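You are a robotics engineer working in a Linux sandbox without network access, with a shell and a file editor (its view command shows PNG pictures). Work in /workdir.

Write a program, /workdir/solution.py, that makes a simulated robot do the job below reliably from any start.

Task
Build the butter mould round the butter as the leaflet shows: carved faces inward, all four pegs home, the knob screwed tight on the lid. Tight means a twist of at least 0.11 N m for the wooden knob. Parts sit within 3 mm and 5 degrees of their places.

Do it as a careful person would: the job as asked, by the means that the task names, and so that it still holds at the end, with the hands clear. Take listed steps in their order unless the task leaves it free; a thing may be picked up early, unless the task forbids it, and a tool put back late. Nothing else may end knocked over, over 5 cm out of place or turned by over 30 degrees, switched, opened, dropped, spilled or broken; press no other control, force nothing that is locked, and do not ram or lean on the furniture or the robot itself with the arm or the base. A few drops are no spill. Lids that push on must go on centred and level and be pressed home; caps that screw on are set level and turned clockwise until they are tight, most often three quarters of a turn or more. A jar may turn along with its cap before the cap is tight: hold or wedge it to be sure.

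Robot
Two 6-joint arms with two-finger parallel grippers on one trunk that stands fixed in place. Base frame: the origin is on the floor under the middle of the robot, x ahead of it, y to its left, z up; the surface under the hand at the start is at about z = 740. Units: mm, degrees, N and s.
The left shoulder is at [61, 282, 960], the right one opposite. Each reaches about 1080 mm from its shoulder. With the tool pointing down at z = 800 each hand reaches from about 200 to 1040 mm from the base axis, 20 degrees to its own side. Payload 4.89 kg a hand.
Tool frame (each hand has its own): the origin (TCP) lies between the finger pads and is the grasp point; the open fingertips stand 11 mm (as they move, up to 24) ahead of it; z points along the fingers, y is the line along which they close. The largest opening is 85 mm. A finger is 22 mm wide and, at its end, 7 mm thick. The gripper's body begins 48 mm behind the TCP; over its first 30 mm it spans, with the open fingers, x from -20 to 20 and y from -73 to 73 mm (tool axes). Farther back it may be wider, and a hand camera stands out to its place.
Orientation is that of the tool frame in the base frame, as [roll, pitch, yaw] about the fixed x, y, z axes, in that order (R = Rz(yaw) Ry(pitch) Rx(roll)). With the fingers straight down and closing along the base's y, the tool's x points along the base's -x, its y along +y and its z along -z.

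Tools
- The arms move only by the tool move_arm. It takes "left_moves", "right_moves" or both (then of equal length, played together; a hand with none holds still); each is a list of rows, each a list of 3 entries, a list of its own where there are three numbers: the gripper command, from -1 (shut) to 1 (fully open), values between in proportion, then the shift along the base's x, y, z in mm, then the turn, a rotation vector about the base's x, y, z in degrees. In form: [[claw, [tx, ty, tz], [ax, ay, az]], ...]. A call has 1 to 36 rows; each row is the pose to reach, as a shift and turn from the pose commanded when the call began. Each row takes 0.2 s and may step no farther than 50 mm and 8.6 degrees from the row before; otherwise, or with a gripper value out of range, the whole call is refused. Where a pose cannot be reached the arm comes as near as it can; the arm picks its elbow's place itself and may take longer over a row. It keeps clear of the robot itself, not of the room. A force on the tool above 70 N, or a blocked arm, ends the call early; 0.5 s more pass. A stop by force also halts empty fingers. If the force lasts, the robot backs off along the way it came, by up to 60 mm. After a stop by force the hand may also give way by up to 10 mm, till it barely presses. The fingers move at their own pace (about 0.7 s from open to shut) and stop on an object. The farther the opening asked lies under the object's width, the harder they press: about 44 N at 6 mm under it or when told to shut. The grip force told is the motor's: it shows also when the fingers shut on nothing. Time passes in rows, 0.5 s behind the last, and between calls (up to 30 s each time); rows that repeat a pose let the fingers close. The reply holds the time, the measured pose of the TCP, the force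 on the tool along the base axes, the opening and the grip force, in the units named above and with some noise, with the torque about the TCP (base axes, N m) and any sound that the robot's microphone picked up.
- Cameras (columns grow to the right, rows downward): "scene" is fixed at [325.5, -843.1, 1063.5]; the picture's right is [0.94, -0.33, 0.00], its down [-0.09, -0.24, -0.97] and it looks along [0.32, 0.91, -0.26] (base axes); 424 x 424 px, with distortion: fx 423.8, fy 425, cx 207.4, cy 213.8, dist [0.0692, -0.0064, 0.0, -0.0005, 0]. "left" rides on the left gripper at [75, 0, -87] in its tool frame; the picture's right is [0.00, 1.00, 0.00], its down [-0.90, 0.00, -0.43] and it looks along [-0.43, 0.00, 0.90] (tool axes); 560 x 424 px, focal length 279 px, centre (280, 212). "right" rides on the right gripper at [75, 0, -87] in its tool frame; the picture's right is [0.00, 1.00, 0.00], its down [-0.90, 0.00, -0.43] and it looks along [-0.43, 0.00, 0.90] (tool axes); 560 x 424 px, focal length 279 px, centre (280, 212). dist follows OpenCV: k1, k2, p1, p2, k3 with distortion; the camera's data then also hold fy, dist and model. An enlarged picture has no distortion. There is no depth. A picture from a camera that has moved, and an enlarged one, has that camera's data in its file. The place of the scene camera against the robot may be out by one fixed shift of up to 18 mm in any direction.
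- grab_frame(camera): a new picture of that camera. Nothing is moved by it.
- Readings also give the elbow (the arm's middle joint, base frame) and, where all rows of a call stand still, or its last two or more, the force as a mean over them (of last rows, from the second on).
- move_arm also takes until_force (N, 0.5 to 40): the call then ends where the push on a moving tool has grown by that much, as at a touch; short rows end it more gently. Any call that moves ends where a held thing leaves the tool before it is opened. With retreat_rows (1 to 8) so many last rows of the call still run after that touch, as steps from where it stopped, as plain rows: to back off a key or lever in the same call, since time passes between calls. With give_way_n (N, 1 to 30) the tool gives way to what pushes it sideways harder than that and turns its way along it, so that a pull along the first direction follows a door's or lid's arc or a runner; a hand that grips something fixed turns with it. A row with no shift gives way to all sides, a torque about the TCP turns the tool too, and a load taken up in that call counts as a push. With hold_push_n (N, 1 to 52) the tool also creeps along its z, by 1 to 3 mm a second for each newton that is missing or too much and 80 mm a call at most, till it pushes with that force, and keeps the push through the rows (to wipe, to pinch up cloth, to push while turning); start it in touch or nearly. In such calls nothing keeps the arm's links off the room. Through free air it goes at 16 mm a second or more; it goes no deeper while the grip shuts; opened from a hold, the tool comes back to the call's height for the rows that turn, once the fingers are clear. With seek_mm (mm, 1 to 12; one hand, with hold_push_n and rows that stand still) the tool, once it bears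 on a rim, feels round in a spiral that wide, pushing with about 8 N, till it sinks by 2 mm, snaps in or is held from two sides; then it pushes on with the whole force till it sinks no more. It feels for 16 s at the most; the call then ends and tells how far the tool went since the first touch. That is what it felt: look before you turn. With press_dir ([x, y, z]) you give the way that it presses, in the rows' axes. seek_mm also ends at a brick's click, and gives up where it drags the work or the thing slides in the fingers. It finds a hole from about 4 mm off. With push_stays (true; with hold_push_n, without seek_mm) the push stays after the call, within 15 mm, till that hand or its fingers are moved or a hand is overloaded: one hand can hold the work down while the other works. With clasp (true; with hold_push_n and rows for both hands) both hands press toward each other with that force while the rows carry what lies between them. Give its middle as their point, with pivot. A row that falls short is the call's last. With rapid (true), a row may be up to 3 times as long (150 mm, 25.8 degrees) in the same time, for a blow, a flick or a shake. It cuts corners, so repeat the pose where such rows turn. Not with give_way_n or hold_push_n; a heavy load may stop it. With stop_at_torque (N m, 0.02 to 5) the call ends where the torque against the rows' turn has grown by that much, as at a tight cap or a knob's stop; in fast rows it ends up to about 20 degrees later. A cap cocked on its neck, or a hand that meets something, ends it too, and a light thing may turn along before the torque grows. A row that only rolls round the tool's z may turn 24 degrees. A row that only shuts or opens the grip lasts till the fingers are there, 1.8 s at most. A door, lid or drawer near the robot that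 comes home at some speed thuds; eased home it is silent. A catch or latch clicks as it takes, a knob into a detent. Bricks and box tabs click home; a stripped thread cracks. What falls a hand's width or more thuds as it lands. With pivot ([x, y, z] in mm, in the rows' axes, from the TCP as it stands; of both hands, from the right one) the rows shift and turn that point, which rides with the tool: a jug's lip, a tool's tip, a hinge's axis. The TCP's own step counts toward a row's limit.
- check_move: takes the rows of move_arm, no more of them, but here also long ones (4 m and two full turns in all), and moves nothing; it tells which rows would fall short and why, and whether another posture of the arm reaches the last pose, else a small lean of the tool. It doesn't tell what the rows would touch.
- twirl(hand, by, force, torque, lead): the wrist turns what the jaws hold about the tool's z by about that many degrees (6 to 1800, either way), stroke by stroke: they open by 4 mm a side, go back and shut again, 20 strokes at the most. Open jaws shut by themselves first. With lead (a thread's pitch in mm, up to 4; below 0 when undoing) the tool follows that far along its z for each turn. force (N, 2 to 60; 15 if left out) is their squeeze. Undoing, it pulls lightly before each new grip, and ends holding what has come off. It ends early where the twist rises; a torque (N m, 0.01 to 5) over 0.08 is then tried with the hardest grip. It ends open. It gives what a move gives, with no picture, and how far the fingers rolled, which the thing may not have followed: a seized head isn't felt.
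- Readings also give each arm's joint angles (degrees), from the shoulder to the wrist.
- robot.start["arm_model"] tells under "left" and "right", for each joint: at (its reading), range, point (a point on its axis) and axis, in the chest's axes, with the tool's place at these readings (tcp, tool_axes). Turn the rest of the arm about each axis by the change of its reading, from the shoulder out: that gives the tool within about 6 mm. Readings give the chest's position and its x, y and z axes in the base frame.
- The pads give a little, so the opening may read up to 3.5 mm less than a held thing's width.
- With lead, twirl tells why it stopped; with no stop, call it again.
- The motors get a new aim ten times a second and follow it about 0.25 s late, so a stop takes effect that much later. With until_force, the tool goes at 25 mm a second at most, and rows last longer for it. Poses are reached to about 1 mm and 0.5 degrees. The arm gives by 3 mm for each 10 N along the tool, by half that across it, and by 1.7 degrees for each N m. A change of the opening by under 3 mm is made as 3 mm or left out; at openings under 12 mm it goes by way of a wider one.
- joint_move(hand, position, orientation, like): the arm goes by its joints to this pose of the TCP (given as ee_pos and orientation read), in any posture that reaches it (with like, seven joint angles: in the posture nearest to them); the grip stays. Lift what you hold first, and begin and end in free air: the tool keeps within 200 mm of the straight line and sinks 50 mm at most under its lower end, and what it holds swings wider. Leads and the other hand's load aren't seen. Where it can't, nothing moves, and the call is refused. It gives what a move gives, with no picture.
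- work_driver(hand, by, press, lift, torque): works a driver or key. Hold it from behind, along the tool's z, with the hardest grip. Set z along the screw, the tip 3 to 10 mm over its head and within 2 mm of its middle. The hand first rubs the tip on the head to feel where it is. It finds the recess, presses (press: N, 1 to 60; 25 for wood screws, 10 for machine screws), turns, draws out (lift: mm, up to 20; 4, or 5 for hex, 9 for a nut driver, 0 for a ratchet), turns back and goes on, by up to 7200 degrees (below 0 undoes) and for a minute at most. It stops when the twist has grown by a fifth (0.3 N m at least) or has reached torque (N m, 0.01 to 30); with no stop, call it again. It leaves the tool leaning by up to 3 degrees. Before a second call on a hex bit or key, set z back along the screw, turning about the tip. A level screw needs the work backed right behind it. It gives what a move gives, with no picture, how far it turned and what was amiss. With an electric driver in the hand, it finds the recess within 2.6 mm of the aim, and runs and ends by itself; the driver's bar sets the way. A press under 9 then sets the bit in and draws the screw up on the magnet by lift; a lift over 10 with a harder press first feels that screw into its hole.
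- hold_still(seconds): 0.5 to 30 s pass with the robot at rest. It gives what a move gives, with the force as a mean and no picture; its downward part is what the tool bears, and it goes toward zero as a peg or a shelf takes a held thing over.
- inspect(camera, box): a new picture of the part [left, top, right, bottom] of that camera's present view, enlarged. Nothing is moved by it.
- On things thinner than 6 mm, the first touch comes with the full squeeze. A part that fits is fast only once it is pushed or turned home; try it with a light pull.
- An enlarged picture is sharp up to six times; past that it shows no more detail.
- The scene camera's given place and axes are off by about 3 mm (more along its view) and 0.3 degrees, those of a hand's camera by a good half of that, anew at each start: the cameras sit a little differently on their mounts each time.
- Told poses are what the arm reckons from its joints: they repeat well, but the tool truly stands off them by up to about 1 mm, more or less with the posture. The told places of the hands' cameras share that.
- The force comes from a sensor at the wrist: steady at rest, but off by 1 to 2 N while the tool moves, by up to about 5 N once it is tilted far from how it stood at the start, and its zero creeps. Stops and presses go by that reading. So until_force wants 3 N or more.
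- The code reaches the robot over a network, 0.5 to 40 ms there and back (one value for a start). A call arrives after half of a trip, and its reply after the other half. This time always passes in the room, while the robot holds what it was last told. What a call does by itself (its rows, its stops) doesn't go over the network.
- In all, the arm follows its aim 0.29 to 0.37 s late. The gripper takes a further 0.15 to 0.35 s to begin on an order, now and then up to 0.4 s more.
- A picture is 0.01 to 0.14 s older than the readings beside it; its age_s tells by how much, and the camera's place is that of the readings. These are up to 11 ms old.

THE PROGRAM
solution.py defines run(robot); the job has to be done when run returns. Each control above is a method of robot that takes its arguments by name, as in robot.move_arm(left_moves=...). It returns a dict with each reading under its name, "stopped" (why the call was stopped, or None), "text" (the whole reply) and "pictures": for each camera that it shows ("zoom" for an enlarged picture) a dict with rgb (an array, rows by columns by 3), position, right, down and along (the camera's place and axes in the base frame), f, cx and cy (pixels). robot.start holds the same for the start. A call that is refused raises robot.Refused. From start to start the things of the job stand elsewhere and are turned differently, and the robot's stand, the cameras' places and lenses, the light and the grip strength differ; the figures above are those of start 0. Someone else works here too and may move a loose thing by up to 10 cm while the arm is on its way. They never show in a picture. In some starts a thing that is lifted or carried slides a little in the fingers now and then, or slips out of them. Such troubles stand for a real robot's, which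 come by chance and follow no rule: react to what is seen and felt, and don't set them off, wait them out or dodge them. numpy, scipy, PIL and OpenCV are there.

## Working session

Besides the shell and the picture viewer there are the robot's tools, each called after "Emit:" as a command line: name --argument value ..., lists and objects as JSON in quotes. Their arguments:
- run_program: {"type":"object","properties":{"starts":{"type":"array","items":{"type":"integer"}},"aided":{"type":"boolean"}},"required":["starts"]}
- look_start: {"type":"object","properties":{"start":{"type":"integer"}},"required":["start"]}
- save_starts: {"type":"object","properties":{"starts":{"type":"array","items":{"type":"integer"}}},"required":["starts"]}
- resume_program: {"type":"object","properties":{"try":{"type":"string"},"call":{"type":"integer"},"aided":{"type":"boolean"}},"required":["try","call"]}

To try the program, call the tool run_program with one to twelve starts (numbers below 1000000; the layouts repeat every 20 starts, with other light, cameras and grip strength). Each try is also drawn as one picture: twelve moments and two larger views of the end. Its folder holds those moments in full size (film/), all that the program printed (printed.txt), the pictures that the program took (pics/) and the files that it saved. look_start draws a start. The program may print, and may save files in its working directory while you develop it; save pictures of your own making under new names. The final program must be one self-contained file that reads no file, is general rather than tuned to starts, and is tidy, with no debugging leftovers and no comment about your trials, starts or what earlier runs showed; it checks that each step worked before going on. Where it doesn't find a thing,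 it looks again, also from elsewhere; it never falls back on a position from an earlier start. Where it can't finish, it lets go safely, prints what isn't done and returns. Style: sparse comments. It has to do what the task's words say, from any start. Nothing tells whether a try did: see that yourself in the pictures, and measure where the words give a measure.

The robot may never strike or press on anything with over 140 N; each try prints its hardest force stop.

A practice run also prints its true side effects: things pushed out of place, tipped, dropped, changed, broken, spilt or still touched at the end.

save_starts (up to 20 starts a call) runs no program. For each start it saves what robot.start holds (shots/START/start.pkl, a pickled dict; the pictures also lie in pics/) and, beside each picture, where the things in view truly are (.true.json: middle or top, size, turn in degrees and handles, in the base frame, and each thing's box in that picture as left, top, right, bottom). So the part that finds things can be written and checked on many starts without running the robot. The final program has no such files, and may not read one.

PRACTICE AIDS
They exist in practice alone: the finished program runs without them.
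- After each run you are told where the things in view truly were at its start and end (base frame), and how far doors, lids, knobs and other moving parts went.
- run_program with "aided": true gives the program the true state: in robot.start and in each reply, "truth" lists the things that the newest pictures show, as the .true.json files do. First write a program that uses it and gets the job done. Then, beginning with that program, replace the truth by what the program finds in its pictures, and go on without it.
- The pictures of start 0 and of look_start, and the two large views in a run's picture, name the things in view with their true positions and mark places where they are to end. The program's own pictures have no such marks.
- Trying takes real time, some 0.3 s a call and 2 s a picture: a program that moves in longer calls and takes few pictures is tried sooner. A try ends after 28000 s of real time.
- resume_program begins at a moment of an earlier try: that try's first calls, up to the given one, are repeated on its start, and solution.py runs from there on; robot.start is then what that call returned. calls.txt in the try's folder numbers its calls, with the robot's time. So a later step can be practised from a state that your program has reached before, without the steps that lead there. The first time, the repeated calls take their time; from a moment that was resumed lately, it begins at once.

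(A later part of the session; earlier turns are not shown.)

Emit:
run_program --starts '[121,20,24,26,28,29,22,27,30,33,34,38]' --aided true

```text
start 121: the program ran to its end; ended at 802 s after 367 calls; force stops 0; side effects: none; picture: runs/040_start121/film.png
truly, at the start (base frame, mm): marble bed middle [517.0, 21.0, 756.0], turned -31.0 degrees; end board middle [442.0, -235.0, 785.0], turned -26.0 degrees; carved side middle [622.0, 318.0, 785.0], turned -103.0 degrees; end board middle [493.0, -259.0, 785.0], turned -26.0 degrees; carved side middle [676.0, 305.0, 785.0], turned -103.0 degrees; locking peg middle [669.0, -195.0, 785.0], turned -98.0 degrees; locking peg middle [663.0, -243.0, 785.0], turned -98.0 degrees; locking peg middle [657.0, -290.0, 785.0], turned -98.0 degrees; locking peg middle [650.0, -338.0, 785.0], turned -98.0 degrees; cold butter middle [440.0, 276.0, 771.0], turned -107.0 degrees; mould lid middle [523.0, -446.0, 757.0], turned 9.0 degrees; wooden knob middle [745.0, -230.0, 759.0], turned 72.0 degrees; blue dish middle [440.0, 276.0, 746.0], turned -107.0 degrees; peg block middle [660.0, -266.0, 760.0], turned -98.0 degrees; long draining stand middle [649.0, 311.0, 750.0], turned -103.0 degrees; leaflet middle [855.0, 113.0, 873.0], turned -95.0 degrees
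truly, at the end (base frame, mm): marble bed middle [517.0, 21.0, 756.0], turned -31.0 degrees; end board middle [459.0, 57.0, 800.0], turned -32.0 degrees; carved side middle [498.0, -9.0, 800.0], turned 149.0 degrees; end board middle [575.0, -14.0, 800.0], turned -32.0 degrees; carved side middle [536.0, 52.0, 800.0], turned -31.0 degrees; locking peg middle [433.0, 14.0, 819.0], turned 148.0 degrees; locking peg middle [602.0, 30.0, 819.0], turned 149.0 degrees; locking peg middle [549.0, -57.0, 819.0], turned 148.0 degrees; locking peg middle [486.0, 100.0, 819.0], turned 148.0 degrees; cold butter middle [519.0, 21.0, 800.0], turned 149.0 degrees; mould lid middle [517.0, 21.0, 844.0], turned -31.0 degrees; wooden knob middle [517.0, 21.0, 869.0], turned 102.0 degrees; blue dish middle [440.0, 276.0, 746.0], turned -107.0 degrees; short draining stand middle [467.0, -247.0, 750.0], turned -116.0 degrees; long draining stand middle [649.0, 311.0, 750.0], turned -103.0 degrees
The mould is built.

start 20: the program ran to its end; ended at 224 s after 119 calls; force stops 0; side effects: none; picture: runs/040_start20/film.png
truly, at the start (base frame, mm): marble bed middle [653.0, 62.0, 756.0], turned 68.0 degrees; end board middle [535.0, -211.0, 785.0], turned -21.0 degrees; carved side middle [724.0, 331.0, 785.0], turned -99.0 degrees; end board middle [587.0, -231.0, 785.0], turned -21.0 degrees; carved side middle [780.0, 323.0, 785.0], turned -99.0 degrees; locking peg middle [714.0, -171.0, 785.0], turned -91.0 degrees; locking peg middle [712.0, -219.0, 785.0], turned -91.0 degrees; locking peg middle [711.0, -267.0, 785.0], turned -91.0 degrees; locking peg middle [710.0, -315.0, 785.0], turned -91.0 degrees; cold butter middle [537.0, 344.0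, 771.0], turned -115.0 degrees; mould lid middle [452.0, -344.0, 757.0], turned -17.0 degrees; wooden knob middle [843.0, -272.0, 759.0], turned -132.0 degrees; short draining stand middle [561.0, -221.0, 750.0], turned -111.0 degrees; peg block middle [712.0, -243.0, 760.0], turned -91.0 degrees; blue dish middle [537.0, 344.0, 746.0], turned -115.0 degrees; long draining stand middle [752.0, 327.0, 750.0], turned -99.0 degrees
truly, at the end (base frame, mm): marble bed middle [653.0, 62.0, 756.0], turned 68.0 degrees; end board middle [535.0, -211.0, 785.0], turned -21.0 degrees; carved side middle [724.0, 331.0, 785.0], turned -99.0 degrees; end board middle [587.0, -231.0, 785.0], turned -21.0 degrees; carved side middle [780.0, 323.0, 785.0], turned -99.0 degrees; locking peg middle [714.0, -171.0, 785.0], turned -91.0 degrees; locking peg middle [712.0, -219.0, 785.0], turned -91.0 degrees; locking peg middle [711.0, -267.0, 785.0], turned -91.0 degrees; locking peg middle [710.0, -315.0, 785.0], turned -91.0 degrees; cold butter middle [511.0, 659.0, 767.0], turned -135.0 degrees; mould lid middle [452.0, -344.0, 757.0], turned -17.0 degrees; wooden knob middle [843.0, -272.0, 759.0], turned -132.0 degrees; blue dish middle [539.0, 340.0, 746.0], turned -117.0 degrees
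Trying again: the butter slipped out of the fingers
Trying again: the butter slipped out of the fingers
Stopped: experiment ends
Not in place: end +1, end -1, butter, side +1, side -1, peg +1 +1, peg +1 -1, peg -1 +1, peg -1 -1, lid, knob

start 24: the program ran to its end; ended at 205 s after 111 calls; force stops 0; side effects: none; picture: runs/040_start24/film.png
truly, at the start (base frame, mm): marble bed middle [553.0, 5.0, 756.0], turned -29.0 degrees; end board middle [442.0, -236.0, 785.0], turned 0.0 degrees; carved side middle [598.0, 273.0, 785.0], turned -110.0 degrees; end board middle [498.0, -236.0, 785.0], turned 0.0 degrees; carved side middle [651.0, 254.0, 785.0], turned -110.0 degrees; locking peg middle [706.0, -183.0, 785.0], turned -88.0 degrees; locking peg middle [707.0, -231.0, 785.0], turned -88.0 degrees; locking peg middle [708.0, -279.0, 785.0], turned -88.0 degrees; locking peg middle [710.0, -327.0, 785.0], turned -88.0 degrees; cold butter middle [409.0, 250.0, 771.0], turned -78.0 degrees; mould lid middle [551.0, -387.0, 757.0], turned -11.0 degrees; wooden knob middle [757.0, -484.0, 759.0], turned 177.0 degrees; long draining stand middle [625.0, 263.0, 750.0], turned -110.0 degrees; short draining stand middle [470.0, -236.0, 750.0], turned -90.0 degrees; peg block middle [708.0, -255.0, 760.0], turned -88.0 degrees; blue dish middle [409.0, 250.0, 746.0], turned -78.0 degrees
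truly, at the end (base frame, mm): marble bed middle [553.0, 5.0, 756.0], turned -29.0 degrees; end board middle [442.0, -236.0, 785.0], turned 0.0 degrees; carved side middle [598.0, 273.0, 785.0], turned -110.0 degrees; end board middle [498.0, -236.0, 785.0], turned 0.0 degrees; carved side middle [651.0, 254.0, 785.0], turned -110.0 degrees; locking peg middle [706.0, -183.0, 785.0], turned -88.0 degrees; locking peg middle [707.0, -231.0, 785.0], turned -88.0 degrees; locking peg middle [708.0, -279.0, 785.0], turned -88.0 degrees; locking peg middle [710.0, -327.0, 785.0], turned -88.0 degrees; cold butter middle [508.0, 383.0, 767.0], turned 180.0 degrees; mould lid middle [551.0, -387.0, 757.0], turned -11.0 degrees; wooden knob middle [757.0, -484.0, 759.0], turned 177.0 degrees; blue dish middle [409.0, 250.0, 746.0], turned -78.0 degrees; short draining stand middle [470.0, -236.0, 750.0], turned -90.0 degrees
Trying again: the butter slipped out of the fingers
Trying again: the butter slipped out of the fingers
Stopped: experiment ends
Not in place: end +1, end -1, butter, side +1, side -1, peg +1 +1, peg +1 -1, peg -1 +1, peg -1 -1, lid, knob

start 26: the program ran to its end; ended at 226 s after 119 calls; force stops 0; side effects: none; picture: runs/040_start26/film.png
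truly, at the start (base frame, mm): marble bed middle [580.0, 10.0, 756.0], turned -26.0 degrees; end board middle [531.0, -275.0, 785.0], turned 25.0 degrees; carved side middle [655.0, 279.0, 785.0], turned -97.0 degrees; end board middle [581.0, -251.0, 785.0], turned 25.0 degrees; carved side middle [711.0, 272.0, 785.0], turned -97.0 degrees; locking peg middle [667.0, -194.0, 785.0], turned -87.0 degrees; locking peg middle [669.0, -242.0, 785.0], turned -87.0 degrees; locking peg middle [672.0, -290.0, 785.0], turned -87.0 degrees; locking peg middle [674.0, -338.0, 785.0], turned -87.0 degrees; cold butter middle [486.0, 251.0, 771.0], turned -121.0 degrees; mould lid middle [860.0, -371.0, 757.0], turned -38.0 degrees; wooden knob middle [596.0, -490.0, 759.0], turned 48.0 degrees; short draining stand middle [556.0, -263.0, 750.0], turned -65.0 degrees; blue dish middle [486.0, 251.0, 746.0], turned -121.0 degrees; peg block middle [670.0, -266.0, 760.0], turned -87.0 degrees; long draining stand middle [683.0, 275.0, 750.0], turned -97.0 degrees
truly, at the end (base frame, mm): marble bed middle [580.0, 10.0, 756.0], turned -26.0 degrees; end board middle [531.0, -275.0, 785.0], turned 25.0 degrees; carved side middle [655.0, 279.0, 785.0], turned -97.0 degrees; end board middle [581.0, -251.0, 785.0], turned 25.0 degrees; carved side middle [711.0, 272.0, 785.0], turned -97.0 degrees; locking peg middle [667.0, -194.0, 785.0], turned -87.0 degrees; locking peg middle [669.0, -242.0, 785.0], turned -87.0 degrees; locking peg middle [672.0, -290.0, 785.0], turned -87.0 degrees; locking peg middle [674.0, -338.0, 785.0], turned -87.0 degrees; cold butter middle [402.0, 605.0, 767.0], turned -135.0 degrees; mould lid middle [860.0, -371.0, 757.0], turned -38.0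 degrees; wooden knob middle [596.0, -490.0, 759.0], turned 48.0 degrees; blue dish middle [486.0, 251.0, 746.0], turned -121.0 degrees; short draining stand middle [556.0, -263.0, 750.0], turned -65.0 degrees
Trying again: the butter slipped out of the fingers
Trying again: the butter slipped out of the fingers
Stopped: experiment ends
Not in place: end +1, end -1, butter, side +1, side -1, peg +1 +1, peg +1 -1, peg -1 +1, peg -1 -1, lid, knob

start 28: the program ran to its end; ended at 207 s after 105 calls; force stops 0; side effects: none; picture: runs/040_start28/film.png
truly, at the start (base frame, mm): marble bed middle [481.0, 9.0, 756.0], turned -37.0 degrees; end board middle [535.0, -260.0, 785.0], turned -2.0 degrees; carved side middle [644.0, 306.0, 785.0], turned -100.0 degrees; end board middle [591.0, -262.0, 785.0], turned -2.0 degrees; carved side middle [699.0, 297.0, 785.0], turned -100.0 degrees; locking peg middle [682.0, -212.0, 785.0], turned -90.0 degrees; locking peg middle [682.0, -260.0, 785.0], turned -90.0 degrees; locking peg middle [682.0, -308.0, 785.0], turned -90.0 degrees; locking peg middle [682.0, -356.0, 785.0], turned -90.0 degrees; cold butter middle [512.0, 298.0, 771.0], turned -95.0 degrees; mould lid middle [394.0, -277.0, 757.0], turned -24.0 degrees; wooden knob middle [799.0, -264.0, 759.0], turned -79.0 degrees; short draining stand middle [563.0, -261.0, 750.0], turned -92.0 degrees; peg block middle [682.0, -284.0, 760.0], turned -90.0 degrees; blue dish middle [512.0, 298.0, 746.0], turned -95.0 degrees; long draining stand middle [671.0, 301.0, 750.0], turned -100.0 degrees
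truly, at the end (base frame, mm): marble bed middle [481.0, 9.0, 756.0], turned -37.0 degrees; end board middle [535.0, -260.0, 785.0], turned -2.0 degrees; carved side middle [644.0, 306.0, 785.0], turned -100.0 degrees; end board middle [591.0, -262.0, 785.0], turned -2.0 degrees; carved side middle [699.0, 297.0, 785.0], turned -100.0 degrees; locking peg middle [682.0, -212.0, 785.0], turned -90.0 degrees; locking peg middle [682.0, -260.0, 785.0], turned -90.0 degrees; locking peg middle [682.0, -308.0, 785.0], turned -90.0 degrees; locking peg middle [682.0, -356.0, 785.0], turned -90.0 degrees; cold butter middle [582.0, 665.0, 767.0], turned -135.0 degrees; mould lid middle [394.0, -277.0, 757.0], turned -24.0 degrees; wooden knob middle [799.0, -264.0, 759.0], turned -79.0 degrees; blue dish middle [512.0, 298.0, 746.0], turned -95.0 degrees; short draining stand middle [563.0, -261.0, 750.0], turned -92.0 degrees
Trying again: the butter slipped out of the fingers
Stopped: experiment ends
Not in place: end +1, end -1, butter, side +1, side -1, peg +1 +1, peg +1 -1, peg -1 +1, peg -1 -1, lid, knob

start 29: the program ran to its end; ended at 217 s after 119 calls; force stops 0; side effects: none; picture: runs/040_start29/film.png
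truly, at the start (base frame, mm): marble bed middle [434.0, 10.0, 756.0], turned 44.0 degrees; end board middle [503.0, -271.0, 785.0], turned 16.0 degrees; carved side middle [613.0, 315.0, 785.0], turned -88.0 degrees; end board middle [557.0, -255.0, 785.0], turned 16.0 degrees; carved side middle [669.0, 317.0, 785.0], turned -88.0 degrees; locking peg middle [641.0, -140.0, 785.0], turned -77.0 degrees; locking peg middle [652.0, -187.0, 785.0], turned -77.0 degrees; locking peg middle [663.0, -234.0, 785.0], turned -77.0 degrees; locking peg middle [674.0, -280.0, 785.0], turned -77.0 degrees; cold butter middle [488.0, 280.0, 771.0], turned -104.0 degrees; mould lid middle [634.0, -463.0, 757.0], turned -122.0 degrees; wooden knob middle [850.0, -396.0, 759.0], turned -132.0 degrees; blue dish middle [488.0, 280.0, 746.0], turned -104.0 degrees; long draining stand middle [641.0, 316.0, 750.0], turned -88.0 degrees; short draining stand middle [530.0, -263.0, 750.0], turned -74.0 degrees; peg block middle [658.0, -210.0, 760.0], turned -77.0 degrees
truly, at the end (base frame, mm): marble bed middle [434.0, 10.0, 756.0], turned 44.0 degrees; end board middle [503.0, -271.0, 785.0], turned 16.0 degrees; carved side middle [613.0, 315.0, 785.0], turned -88.0 degrees; end board middle [557.0, -255.0, 785.0], turned 16.0 degrees; carved side middle [669.0, 317.0, 785.0], turned -88.0 degrees; locking peg middle [641.0, -140.0, 785.0], turned -77.0 degrees; locking peg middle [652.0, -187.0, 785.0], turned -77.0 degrees; locking peg middle [663.0, -234.0, 785.0], turned -77.0 degrees; locking peg middle [674.0, -280.0, 785.0], turned -77.0 degrees; cold butter middle [466.0, 622.0, 767.0], turned -135.0 degrees; mould lid middle [634.0, -463.0, 757.0], turned -122.0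 degrees; wooden knob middle [850.0, -396.0, 759.0], turned -132.0 degrees; blue dish middle [488.0, 280.0, 746.0], turned -104.0 degrees; short draining stand middle [530.0, -263.0, 750.0], turned -74.0 degrees; long draining stand middle [641.0, 316.0, 750.0], turned -88.0 degrees
Trying again: the butter slipped out of the fingers
Trying again: the butter slipped out of the fingers
Stopped: experiment ends
Not in place: end +1, end -1, butter, side +1, side -1, peg +1 +1, peg +1 -1, peg -1 +1, peg -1 -1, lid, knob

start 22: the program ran to its end; ended at 344 s after 169 calls; force stops 0; side effects: none; picture: runs/040_start22/film.png
truly, at the start (base frame, mm): marble bed middle [726.0, 20.0, 756.0], turned 172.0 degrees; end board middle [614.0, -246.0, 785.0], turned -23.0 degrees; carved side middle [718.0, 310.0, 785.0], turned -96.0 degrees; end board middle [666.0, -267.0, 785.0], turned -23.0 degrees; carved side middle [774.0, 304.0, 785.0], turned -96.0 degrees; locking peg middle [810.0, -136.0, 785.0], turned -90.0 degrees; locking peg middle [810.0, -184.0, 785.0], turned -90.0 degrees; locking peg middle [809.0, -232.0, 785.0], turned -90.0 degrees; locking peg middle [809.0, -280.0, 785.0], turned -90.0 degrees; cold butter middle [616.0, 227.0, 771.0], turned -96.0 degrees; mould lid middle [841.0, -431.0, 757.0], turned 90.0 degrees; wooden knob middle [663.0, -479.0, 759.0], turned 74.0 degrees; short draining stand middle [640.0, -256.0, 750.0], turned -113.0 degrees; peg block middle [810.0, -208.0, 760.0], turned -90.0 degrees; blue dish middle [616.0, 227.0, 746.0], turned -96.0 degrees; long draining stand middle [746.0, 307.0, 750.0], turned -96.0 degrees
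truly, at the end (base frame, mm): marble bed middle [726.0, 20.0, 756.0], turned 172.0 degrees; end board middle [614.0, -246.0, 785.0], turned -23.0 degrees; carved side middle [718.0, 310.0, 785.0], turned -96.0 degrees; end board middle [666.0, -267.0, 785.0], turned -23.0 degrees; carved side middle [774.0, 304.0, 785.0], turned -96.0 degrees; locking peg middle [810.0, -136.0, 785.0], turned -90.0 degrees; locking peg middle [810.0, -184.0, 785.0], turned -90.0 degrees; locking peg middle [809.0, -232.0, 785.0], turned -90.0 degrees; locking peg middle [809.0, -280.0, 785.0], turned -90.0 degrees; cold butter middle [616.0, 227.0, 771.0], turned -96.0 degrees; mould lid middle [446.0, -594.0, 757.0], turned 135.0 degrees; wooden knob middle [663.0, -479.0, 759.0], turned 74.0 degrees
Trying again: the lid slipped out of the fingers
Trying again: the lid slipped out of the fingers
Trying again: the lid slipped out of the fingers
Stopped: experiment ends
Not in place: end +1, end -1, butter, side +1, side -1, peg +1 +1, peg +1 -1, peg -1 +1, peg -1 -1, lid, knob

start 27: the program ran to its end; ended at 335 s after 168 calls; force stops 0; side effects: none; picture: runs/040_start27/film.png
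truly, at the start (base frame, mm): marble bed middle [528.0, -32.0, 756.0], turned -174.0 degrees; end board middle [488.0, -270.0, 785.0], turned -13.0 degrees; carved side middle [661.0, 199.0, 785.0], turned -88.0 degrees; end board middle [543.0, -282.0, 785.0], turned -13.0 degrees; carved side middle [717.0, 200.0, 785.0], turned -88.0 degrees; locking peg middle [633.0, -283.0, 785.0], turned -80.0 degrees; locking peg middle [642.0, -331.0, 785.0], turned -80.0 degrees; locking peg middle [650.0, -378.0, 785.0], turned -80.0 degrees; locking peg middle [659.0, -425.0, 785.0], turned -80.0 degrees; cold butter middle [558.0, 223.0, 771.0], turned -90.0 degrees; mould lid middle [778.0, -528.0, 757.0], turned -44.0 degrees; wooden knob middle [806.0, -207.0, 759.0], turned -54.0 degrees; peg block middle [646.0, -354.0, 760.0], turned -80.0 degrees; short draining stand middle [516.0, -276.0, 750.0], turned -103.0 degrees; long draining stand middle [689.0, 200.0, 750.0], turned -88.0 degrees; blue dish middle [558.0, 223.0, 746.0], turned -90.0 degrees
truly, at the end (base frame, mm): marble bed middle [528.0, -32.0, 756.0], turned -174.0 degrees; end board middle [488.0, -270.0, 785.0], turned -13.0 degrees; carved side middle [661.0, 199.0, 785.0], turned -88.0 degrees; end board middle [543.0, -282.0, 785.0], turned -13.0 degrees; carved side middle [717.0, 200.0, 785.0], turned -88.0 degrees; locking peg middle [633.0, -283.0, 785.0], turned -80.0 degrees; locking peg middle [642.0, -331.0, 785.0], turned -80.0 degrees; locking peg middle [650.0, -378.0, 785.0], turned -80.0 degrees; locking peg middle [659.0, -425.0, 785.0], turned -80.0 degrees; cold butter middle [558.0, 223.0, 771.0], turned -90.0 degrees; mould lid middle [456.0, -664.0, 757.0], turned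 -45.0 degrees; wooden knob middle [806.0, -207.0, 759.0], turned -54.0 degrees; short draining stand middle [516.0, -276.0, 750.0], turned -103.0 degrees; peg block middle [646.0, -354.0, 760.0], turned -80.0 degrees
Trying again: the lid slipped out of the fingers
Trying again: the lid slipped out of the fingers
Trying again: the lid slipped out of the fingers
Stopped: experiment ends
Not in place: end +1, end -1, butter, side +1, side -1, peg +1 +1, peg +1 -1, peg -1 +1, peg -1 -1, lid, knob

start 30: the program ran to its end; ended at 464 s after 226 calls; force stops 0; side effects: none; picture: runs/040_start30/film.png
truly, at the start (base frame, mm): marble bed middle [544.0, -91.0, 756.0], turned -168.0 degrees; end board middle [487.0, -337.0, 785.0], turned -13.0 degrees; carved side middle [654.0, 197.0, 785.0], turned -77.0 degrees; end board middle [542.0, -350.0, 785.0], turned -13.0 degrees; carved side middle [708.0, 209.0, 785.0], turned -77.0 degrees; locking peg middle [668.0, -248.0, 785.0], turned -96.0 degrees; locking peg middle [663.0, -296.0, 785.0], turned -96.0 degrees; locking peg middle [659.0, -344.0, 785.0], turned -96.0 degrees; locking peg middle [654.0, -392.0, 785.0], turned -96.0 degrees; cold butter middle [448.0, 159.0, 771.0], turned -56.0 degrees; mould lid middle [623.0, -533.0, 757.0], turned 136.0 degrees; wooden knob middle [782.0, -300.0, 759.0], turned 59.0 degrees; short draining stand middle [514.0, -344.0, 750.0], turned -103.0 degrees; peg block middle [661.0, -320.0, 760.0], turned -96.0 degrees; blue dish middle [448.0, 159.0, 746.0], turned -56.0 degrees; long draining stand middle [681.0, 203.0, 750.0], turned -77.0 degrees
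truly, at the end (base frame, mm): marble bed middle [544.0, -91.0, 756.0], turned -168.0 degrees; end board middle [487.0, -337.0, 785.0], turned -13.0 degrees; carved side middle [654.0, 197.0, 785.0], turned -77.0 degrees; end board middle [542.0, -350.0, 785.0], turned -13.0 degrees; carved side middle [708.0, 209.0, 785.0], turned -77.0 degrees; locking peg middle [668.0, -248.0, 785.0], turned -96.0 degrees; locking peg middle [663.0, -296.0, 785.0], turned -96.0 degrees; locking peg middle [659.0, -344.0, 785.0], turned -96.0 degrees; locking peg middle [654.0, -392.0, 785.0], turned -96.0 degrees; cold butter middle [448.0, 159.0, 771.0], turned -56.0 degrees; mould lid middle [534.0, -680.0, 757.0], turned -45.0 degrees; wooden knob middle [782.0, -300.0, 759.0], turned 59.0 degrees; short draining stand middle [514.0, -344.0, 750.0], turned -103.0 degrees; peg block middle [661.0, -320.0, 760.0], turned -96.0 degrees
Trying again: the lid slipped out of the fingers
Trying again: the lid slipped out of the fingers
Trying again: the lid slipped out of the fingers
Stopped: experiment ends
Not in place: end +1, end -1, butter, side +1, side -1, peg +1 +1, peg +1 -1, peg -1 +1, peg -1 -1, lid, knob

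start 33: the program ran to its end; ended at 330 s after 167 calls; force stops 0; side effects: none; picture: runs/040_start33/film.png
truly, at the start (base frame, mm): marble bed middle [502.0, -104.0, 756.0], turned 145.0 degrees; end board middle [509.0, -355.0, 785.0], turned 0.0 degrees; carved side middle [685.0, 192.0, 785.0], turned -76.0 degrees; end board middle [565.0, -355.0, 785.0], turned 0.0 degrees; carved side middle [739.0, 206.0, 785.0], turned -76.0 degrees; locking peg middle [711.0, -311.0, 785.0], turned -92.0 degrees; locking peg middle [709.0, -359.0, 785.0], turned -92.0 degrees; locking peg middle [707.0, -407.0, 785.0], turned -92.0 degrees; locking peg middle [705.0, -455.0, 785.0], turned -92.0 degrees; cold butter middle [508.0, 169.0, 771.0], turned -77.0 degrees; mould lid middle [519.0, -525.0, 757.0], turned -46.0 degrees; wooden knob middle [771.0, -193.0, 759.0], turned 65.0 degrees; short draining stand middle [537.0, -355.0, 750.0], turned -90.0 degrees; blue dish middle [508.0, 169.0, 746.0], turned -77.0 degrees; long draining stand middle [712.0, 199.0, 750.0], turned -76.0 degrees; peg block middle [708.0, -383.0, 760.0], turned -92.0 degrees
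truly, at the end (base frame, mm): marble bed middle [502.0, -104.0, 756.0], turned 145.0 degrees; end board middle [509.0, -355.0, 785.0], turned 0.0 degrees; carved side middle [685.0, 192.0, 785.0], turned -76.0 degrees; end board middle [565.0, -355.0, 785.0], turned 0.0 degrees; carved side middle [739.0, 206.0, 785.0], turned -76.0 degrees; locking peg middle [711.0, -311.0, 785.0], turned -92.0 degrees; locking peg middle [709.0, -359.0, 785.0], turned -92.0 degrees; locking peg middle [707.0, -407.0, 785.0], turned -92.0 degrees; locking peg middle [705.0, -455.0, 785.0], turned -92.0 degrees; cold butter middle [508.0, 169.0, 771.0], turned -77.0 degrees; mould lid middle [543.0, -687.0, 757.0], turned -45.0 degrees; wooden knob middle [771.0, -193.0, 759.0], turned 65.0 degrees; short draining stand middle [537.0, -355.0, 750.0], turned -90.0 degrees
Trying again: the lid slipped out of the fingers
Trying again: the lid slipped out of the fingers
Trying again: the lid slipped out of the fingers
Stopped: experiment ends
Not in place: end +1, end -1, butter, side +1, side -1, peg +1 +1, peg +1 -1, peg -1 +1, peg -1 -1, lid, knob

start 34: the program ran to its end; ended at 326 s after 161 calls; force stops 0; side effects: bm lid was dropped, not set down; picture: runs/040_start34/film.png
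truly, at the start (base frame, mm): marble bed middle [546.0, 4.0, 756.0], turned -13.0 degrees; end board middle [484.0, -217.0, 785.0], turned -36.0 degrees; carved side middle [630.0, 282.0, 785.0], turned -92.0 degrees; end board middle [529.0, -250.0, 785.0], turned -36.0 degrees; carved side middle [686.0, 280.0, 785.0], turned -92.0 degrees; locking peg middle [630.0, -172.0, 785.0], turned -89.0 degrees; locking peg middle [631.0, -220.0, 785.0], turned -89.0 degrees; locking peg middle [632.0, -268.0, 785.0], turned -89.0 degrees; locking peg middle [634.0, -316.0, 785.0], turned -89.0 degrees; cold butter middle [462.0, 231.0, 771.0], turned -117.0 degrees; mould lid middle [732.0, -446.0, 757.0], turned -160.0 degrees; wooden knob middle [506.0, -447.0, 759.0], turned 21.0 degrees; short draining stand middle [507.0, -234.0, 750.0], turned -126.0 degrees; peg block middle [632.0, -244.0, 760.0], turned -89.0 degrees; blue dish middle [462.0, 231.0, 746.0], turned -117.0 degrees; long draining stand middle [658.0, 281.0, 750.0], turned -92.0 degrees
truly, at the end (base frame, mm): marble bed middle [546.0, 4.0, 756.0], turned -13.0 degrees; end board middle [484.0, -217.0, 785.0], turned -36.0 degrees; carved side middle [630.0, 282.0, 785.0], turned -92.0 degrees; end board middle [529.0, -250.0, 785.0], turned -36.0 degrees; carved side middle [686.0, 280.0, 785.0], turned -92.0 degrees; locking peg middle [630.0, -172.0, 785.0], turned -89.0 degrees; locking peg middle [631.0, -220.0, 785.0], turned -89.0 degrees; locking peg middle [632.0, -268.0, 785.0], turned -89.0 degrees; locking peg middle [634.0, -316.0, 785.0], turned -89.0 degrees; cold butter middle [462.0, 231.0, 771.0], turned -117.0 degrees; mould lid middle [457.0, -555.0, 757.0], turned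 133.0 degrees; wooden knob middle [506.0, -447.0, 759.0], turned 21.0 degrees; blue dish middle [462.0, 231.0, 746.0], turned -117.0 degrees; short draining stand middle [507.0, -234.0, 750.0], turned -126.0 degrees
Trying again: the lid slipped out of the fingers
Trying again: the lid slipped out of the fingers
Trying again: the lid slipped out of the fingers
Stopped: experiment ends
Not in place: end +1, end -1, butter, side +1, side -1, peg +1 +1, peg +1 -1, peg -1 +1, peg -1 -1, lid, knob

start 38: the program ran to its end; ended at 323 s after 162 calls; force stops 0; side effects: none; picture: runs/040_start38/film.png
truly, at the start (base frame, mm): marble bed middle [474.0, -6.0, 756.0], turned 94.0 degrees; end board middle [466.0, -265.0, 785.0], turned 24.0 degrees; carved side middle [593.0, 235.0, 785.0], turned -89.0 degrees; end board middle [517.0, -242.0, 785.0], turned 24.0 degrees; carved side middle [649.0, 236.0, 785.0], turned -89.0 degrees; locking peg middle [640.0, -103.0, 785.0], turned -99.0 degrees; locking peg middle [632.0, -150.0, 785.0], turned -99.0 degrees; locking peg middle [624.0, -197.0, 785.0], turned -99.0 degrees; locking peg middle [616.0, -245.0, 785.0], turned -99.0 degrees; cold butter middle [459.0, 258.0, 771.0], turned -84.0 degrees; mould lid middle [691.0, -422.0, 757.0], turned 133.0 degrees; wooden knob middle [703.0, -232.0, 759.0], turned -86.0 degrees; short draining stand middle [492.0, -253.0, 750.0], turned -66.0 degrees; peg block middle [628.0, -174.0, 760.0], turned -99.0 degrees; blue dish middle [459.0, 258.0, 746.0], turned -84.0 degrees; long draining stand middle [621.0, 235.0, 750.0], turned -89.0 degrees
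truly, at the end (base frame, mm): marble bed middle [474.0, -6.0, 756.0], turned 94.0 degrees; end board middle [466.0, -265.0, 785.0], turned 24.0 degrees; carved side middle [593.0, 235.0, 785.0], turned -89.0 degrees; end board middle [517.0, -242.0, 785.0], turned 24.0 degrees; carved side middle [649.0, 236.0, 785.0], turned -89.0 degrees; locking peg middle [640.0, -103.0, 785.0], turned -99.0 degrees; locking peg middle [632.0, -150.0, 785.0], turned -99.0 degrees; locking peg middle [624.0, -197.0, 785.0], turned -99.0 degrees; locking peg middle [616.0, -245.0, 785.0], turned -99.0 degrees; cold butter middle [459.0, 258.0, 771.0], turned -84.0 degrees; mould lid middle [562.0, -398.0, 757.0], turned 180.0 degrees; wooden knob middle [703.0, -232.0, 759.0], turned -86.0 degrees; blue dish middle [459.0, 258.0, 746.0], turned -84.0 degrees; short draining stand middle [492.0, -253.0, 750.0], turned -66.0 degrees
Trying again: the lid slipped out of the fingers
Trying again: the lid slipped out of the fingers
Trying again: the lid slipped out of the fingers
Stopped: experiment ends
Not in place: end +1, end -1, butter, side +1, side -1, peg +1 +1, peg +1 -1, peg -1 +1, peg -1 -1, lid, knob
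```

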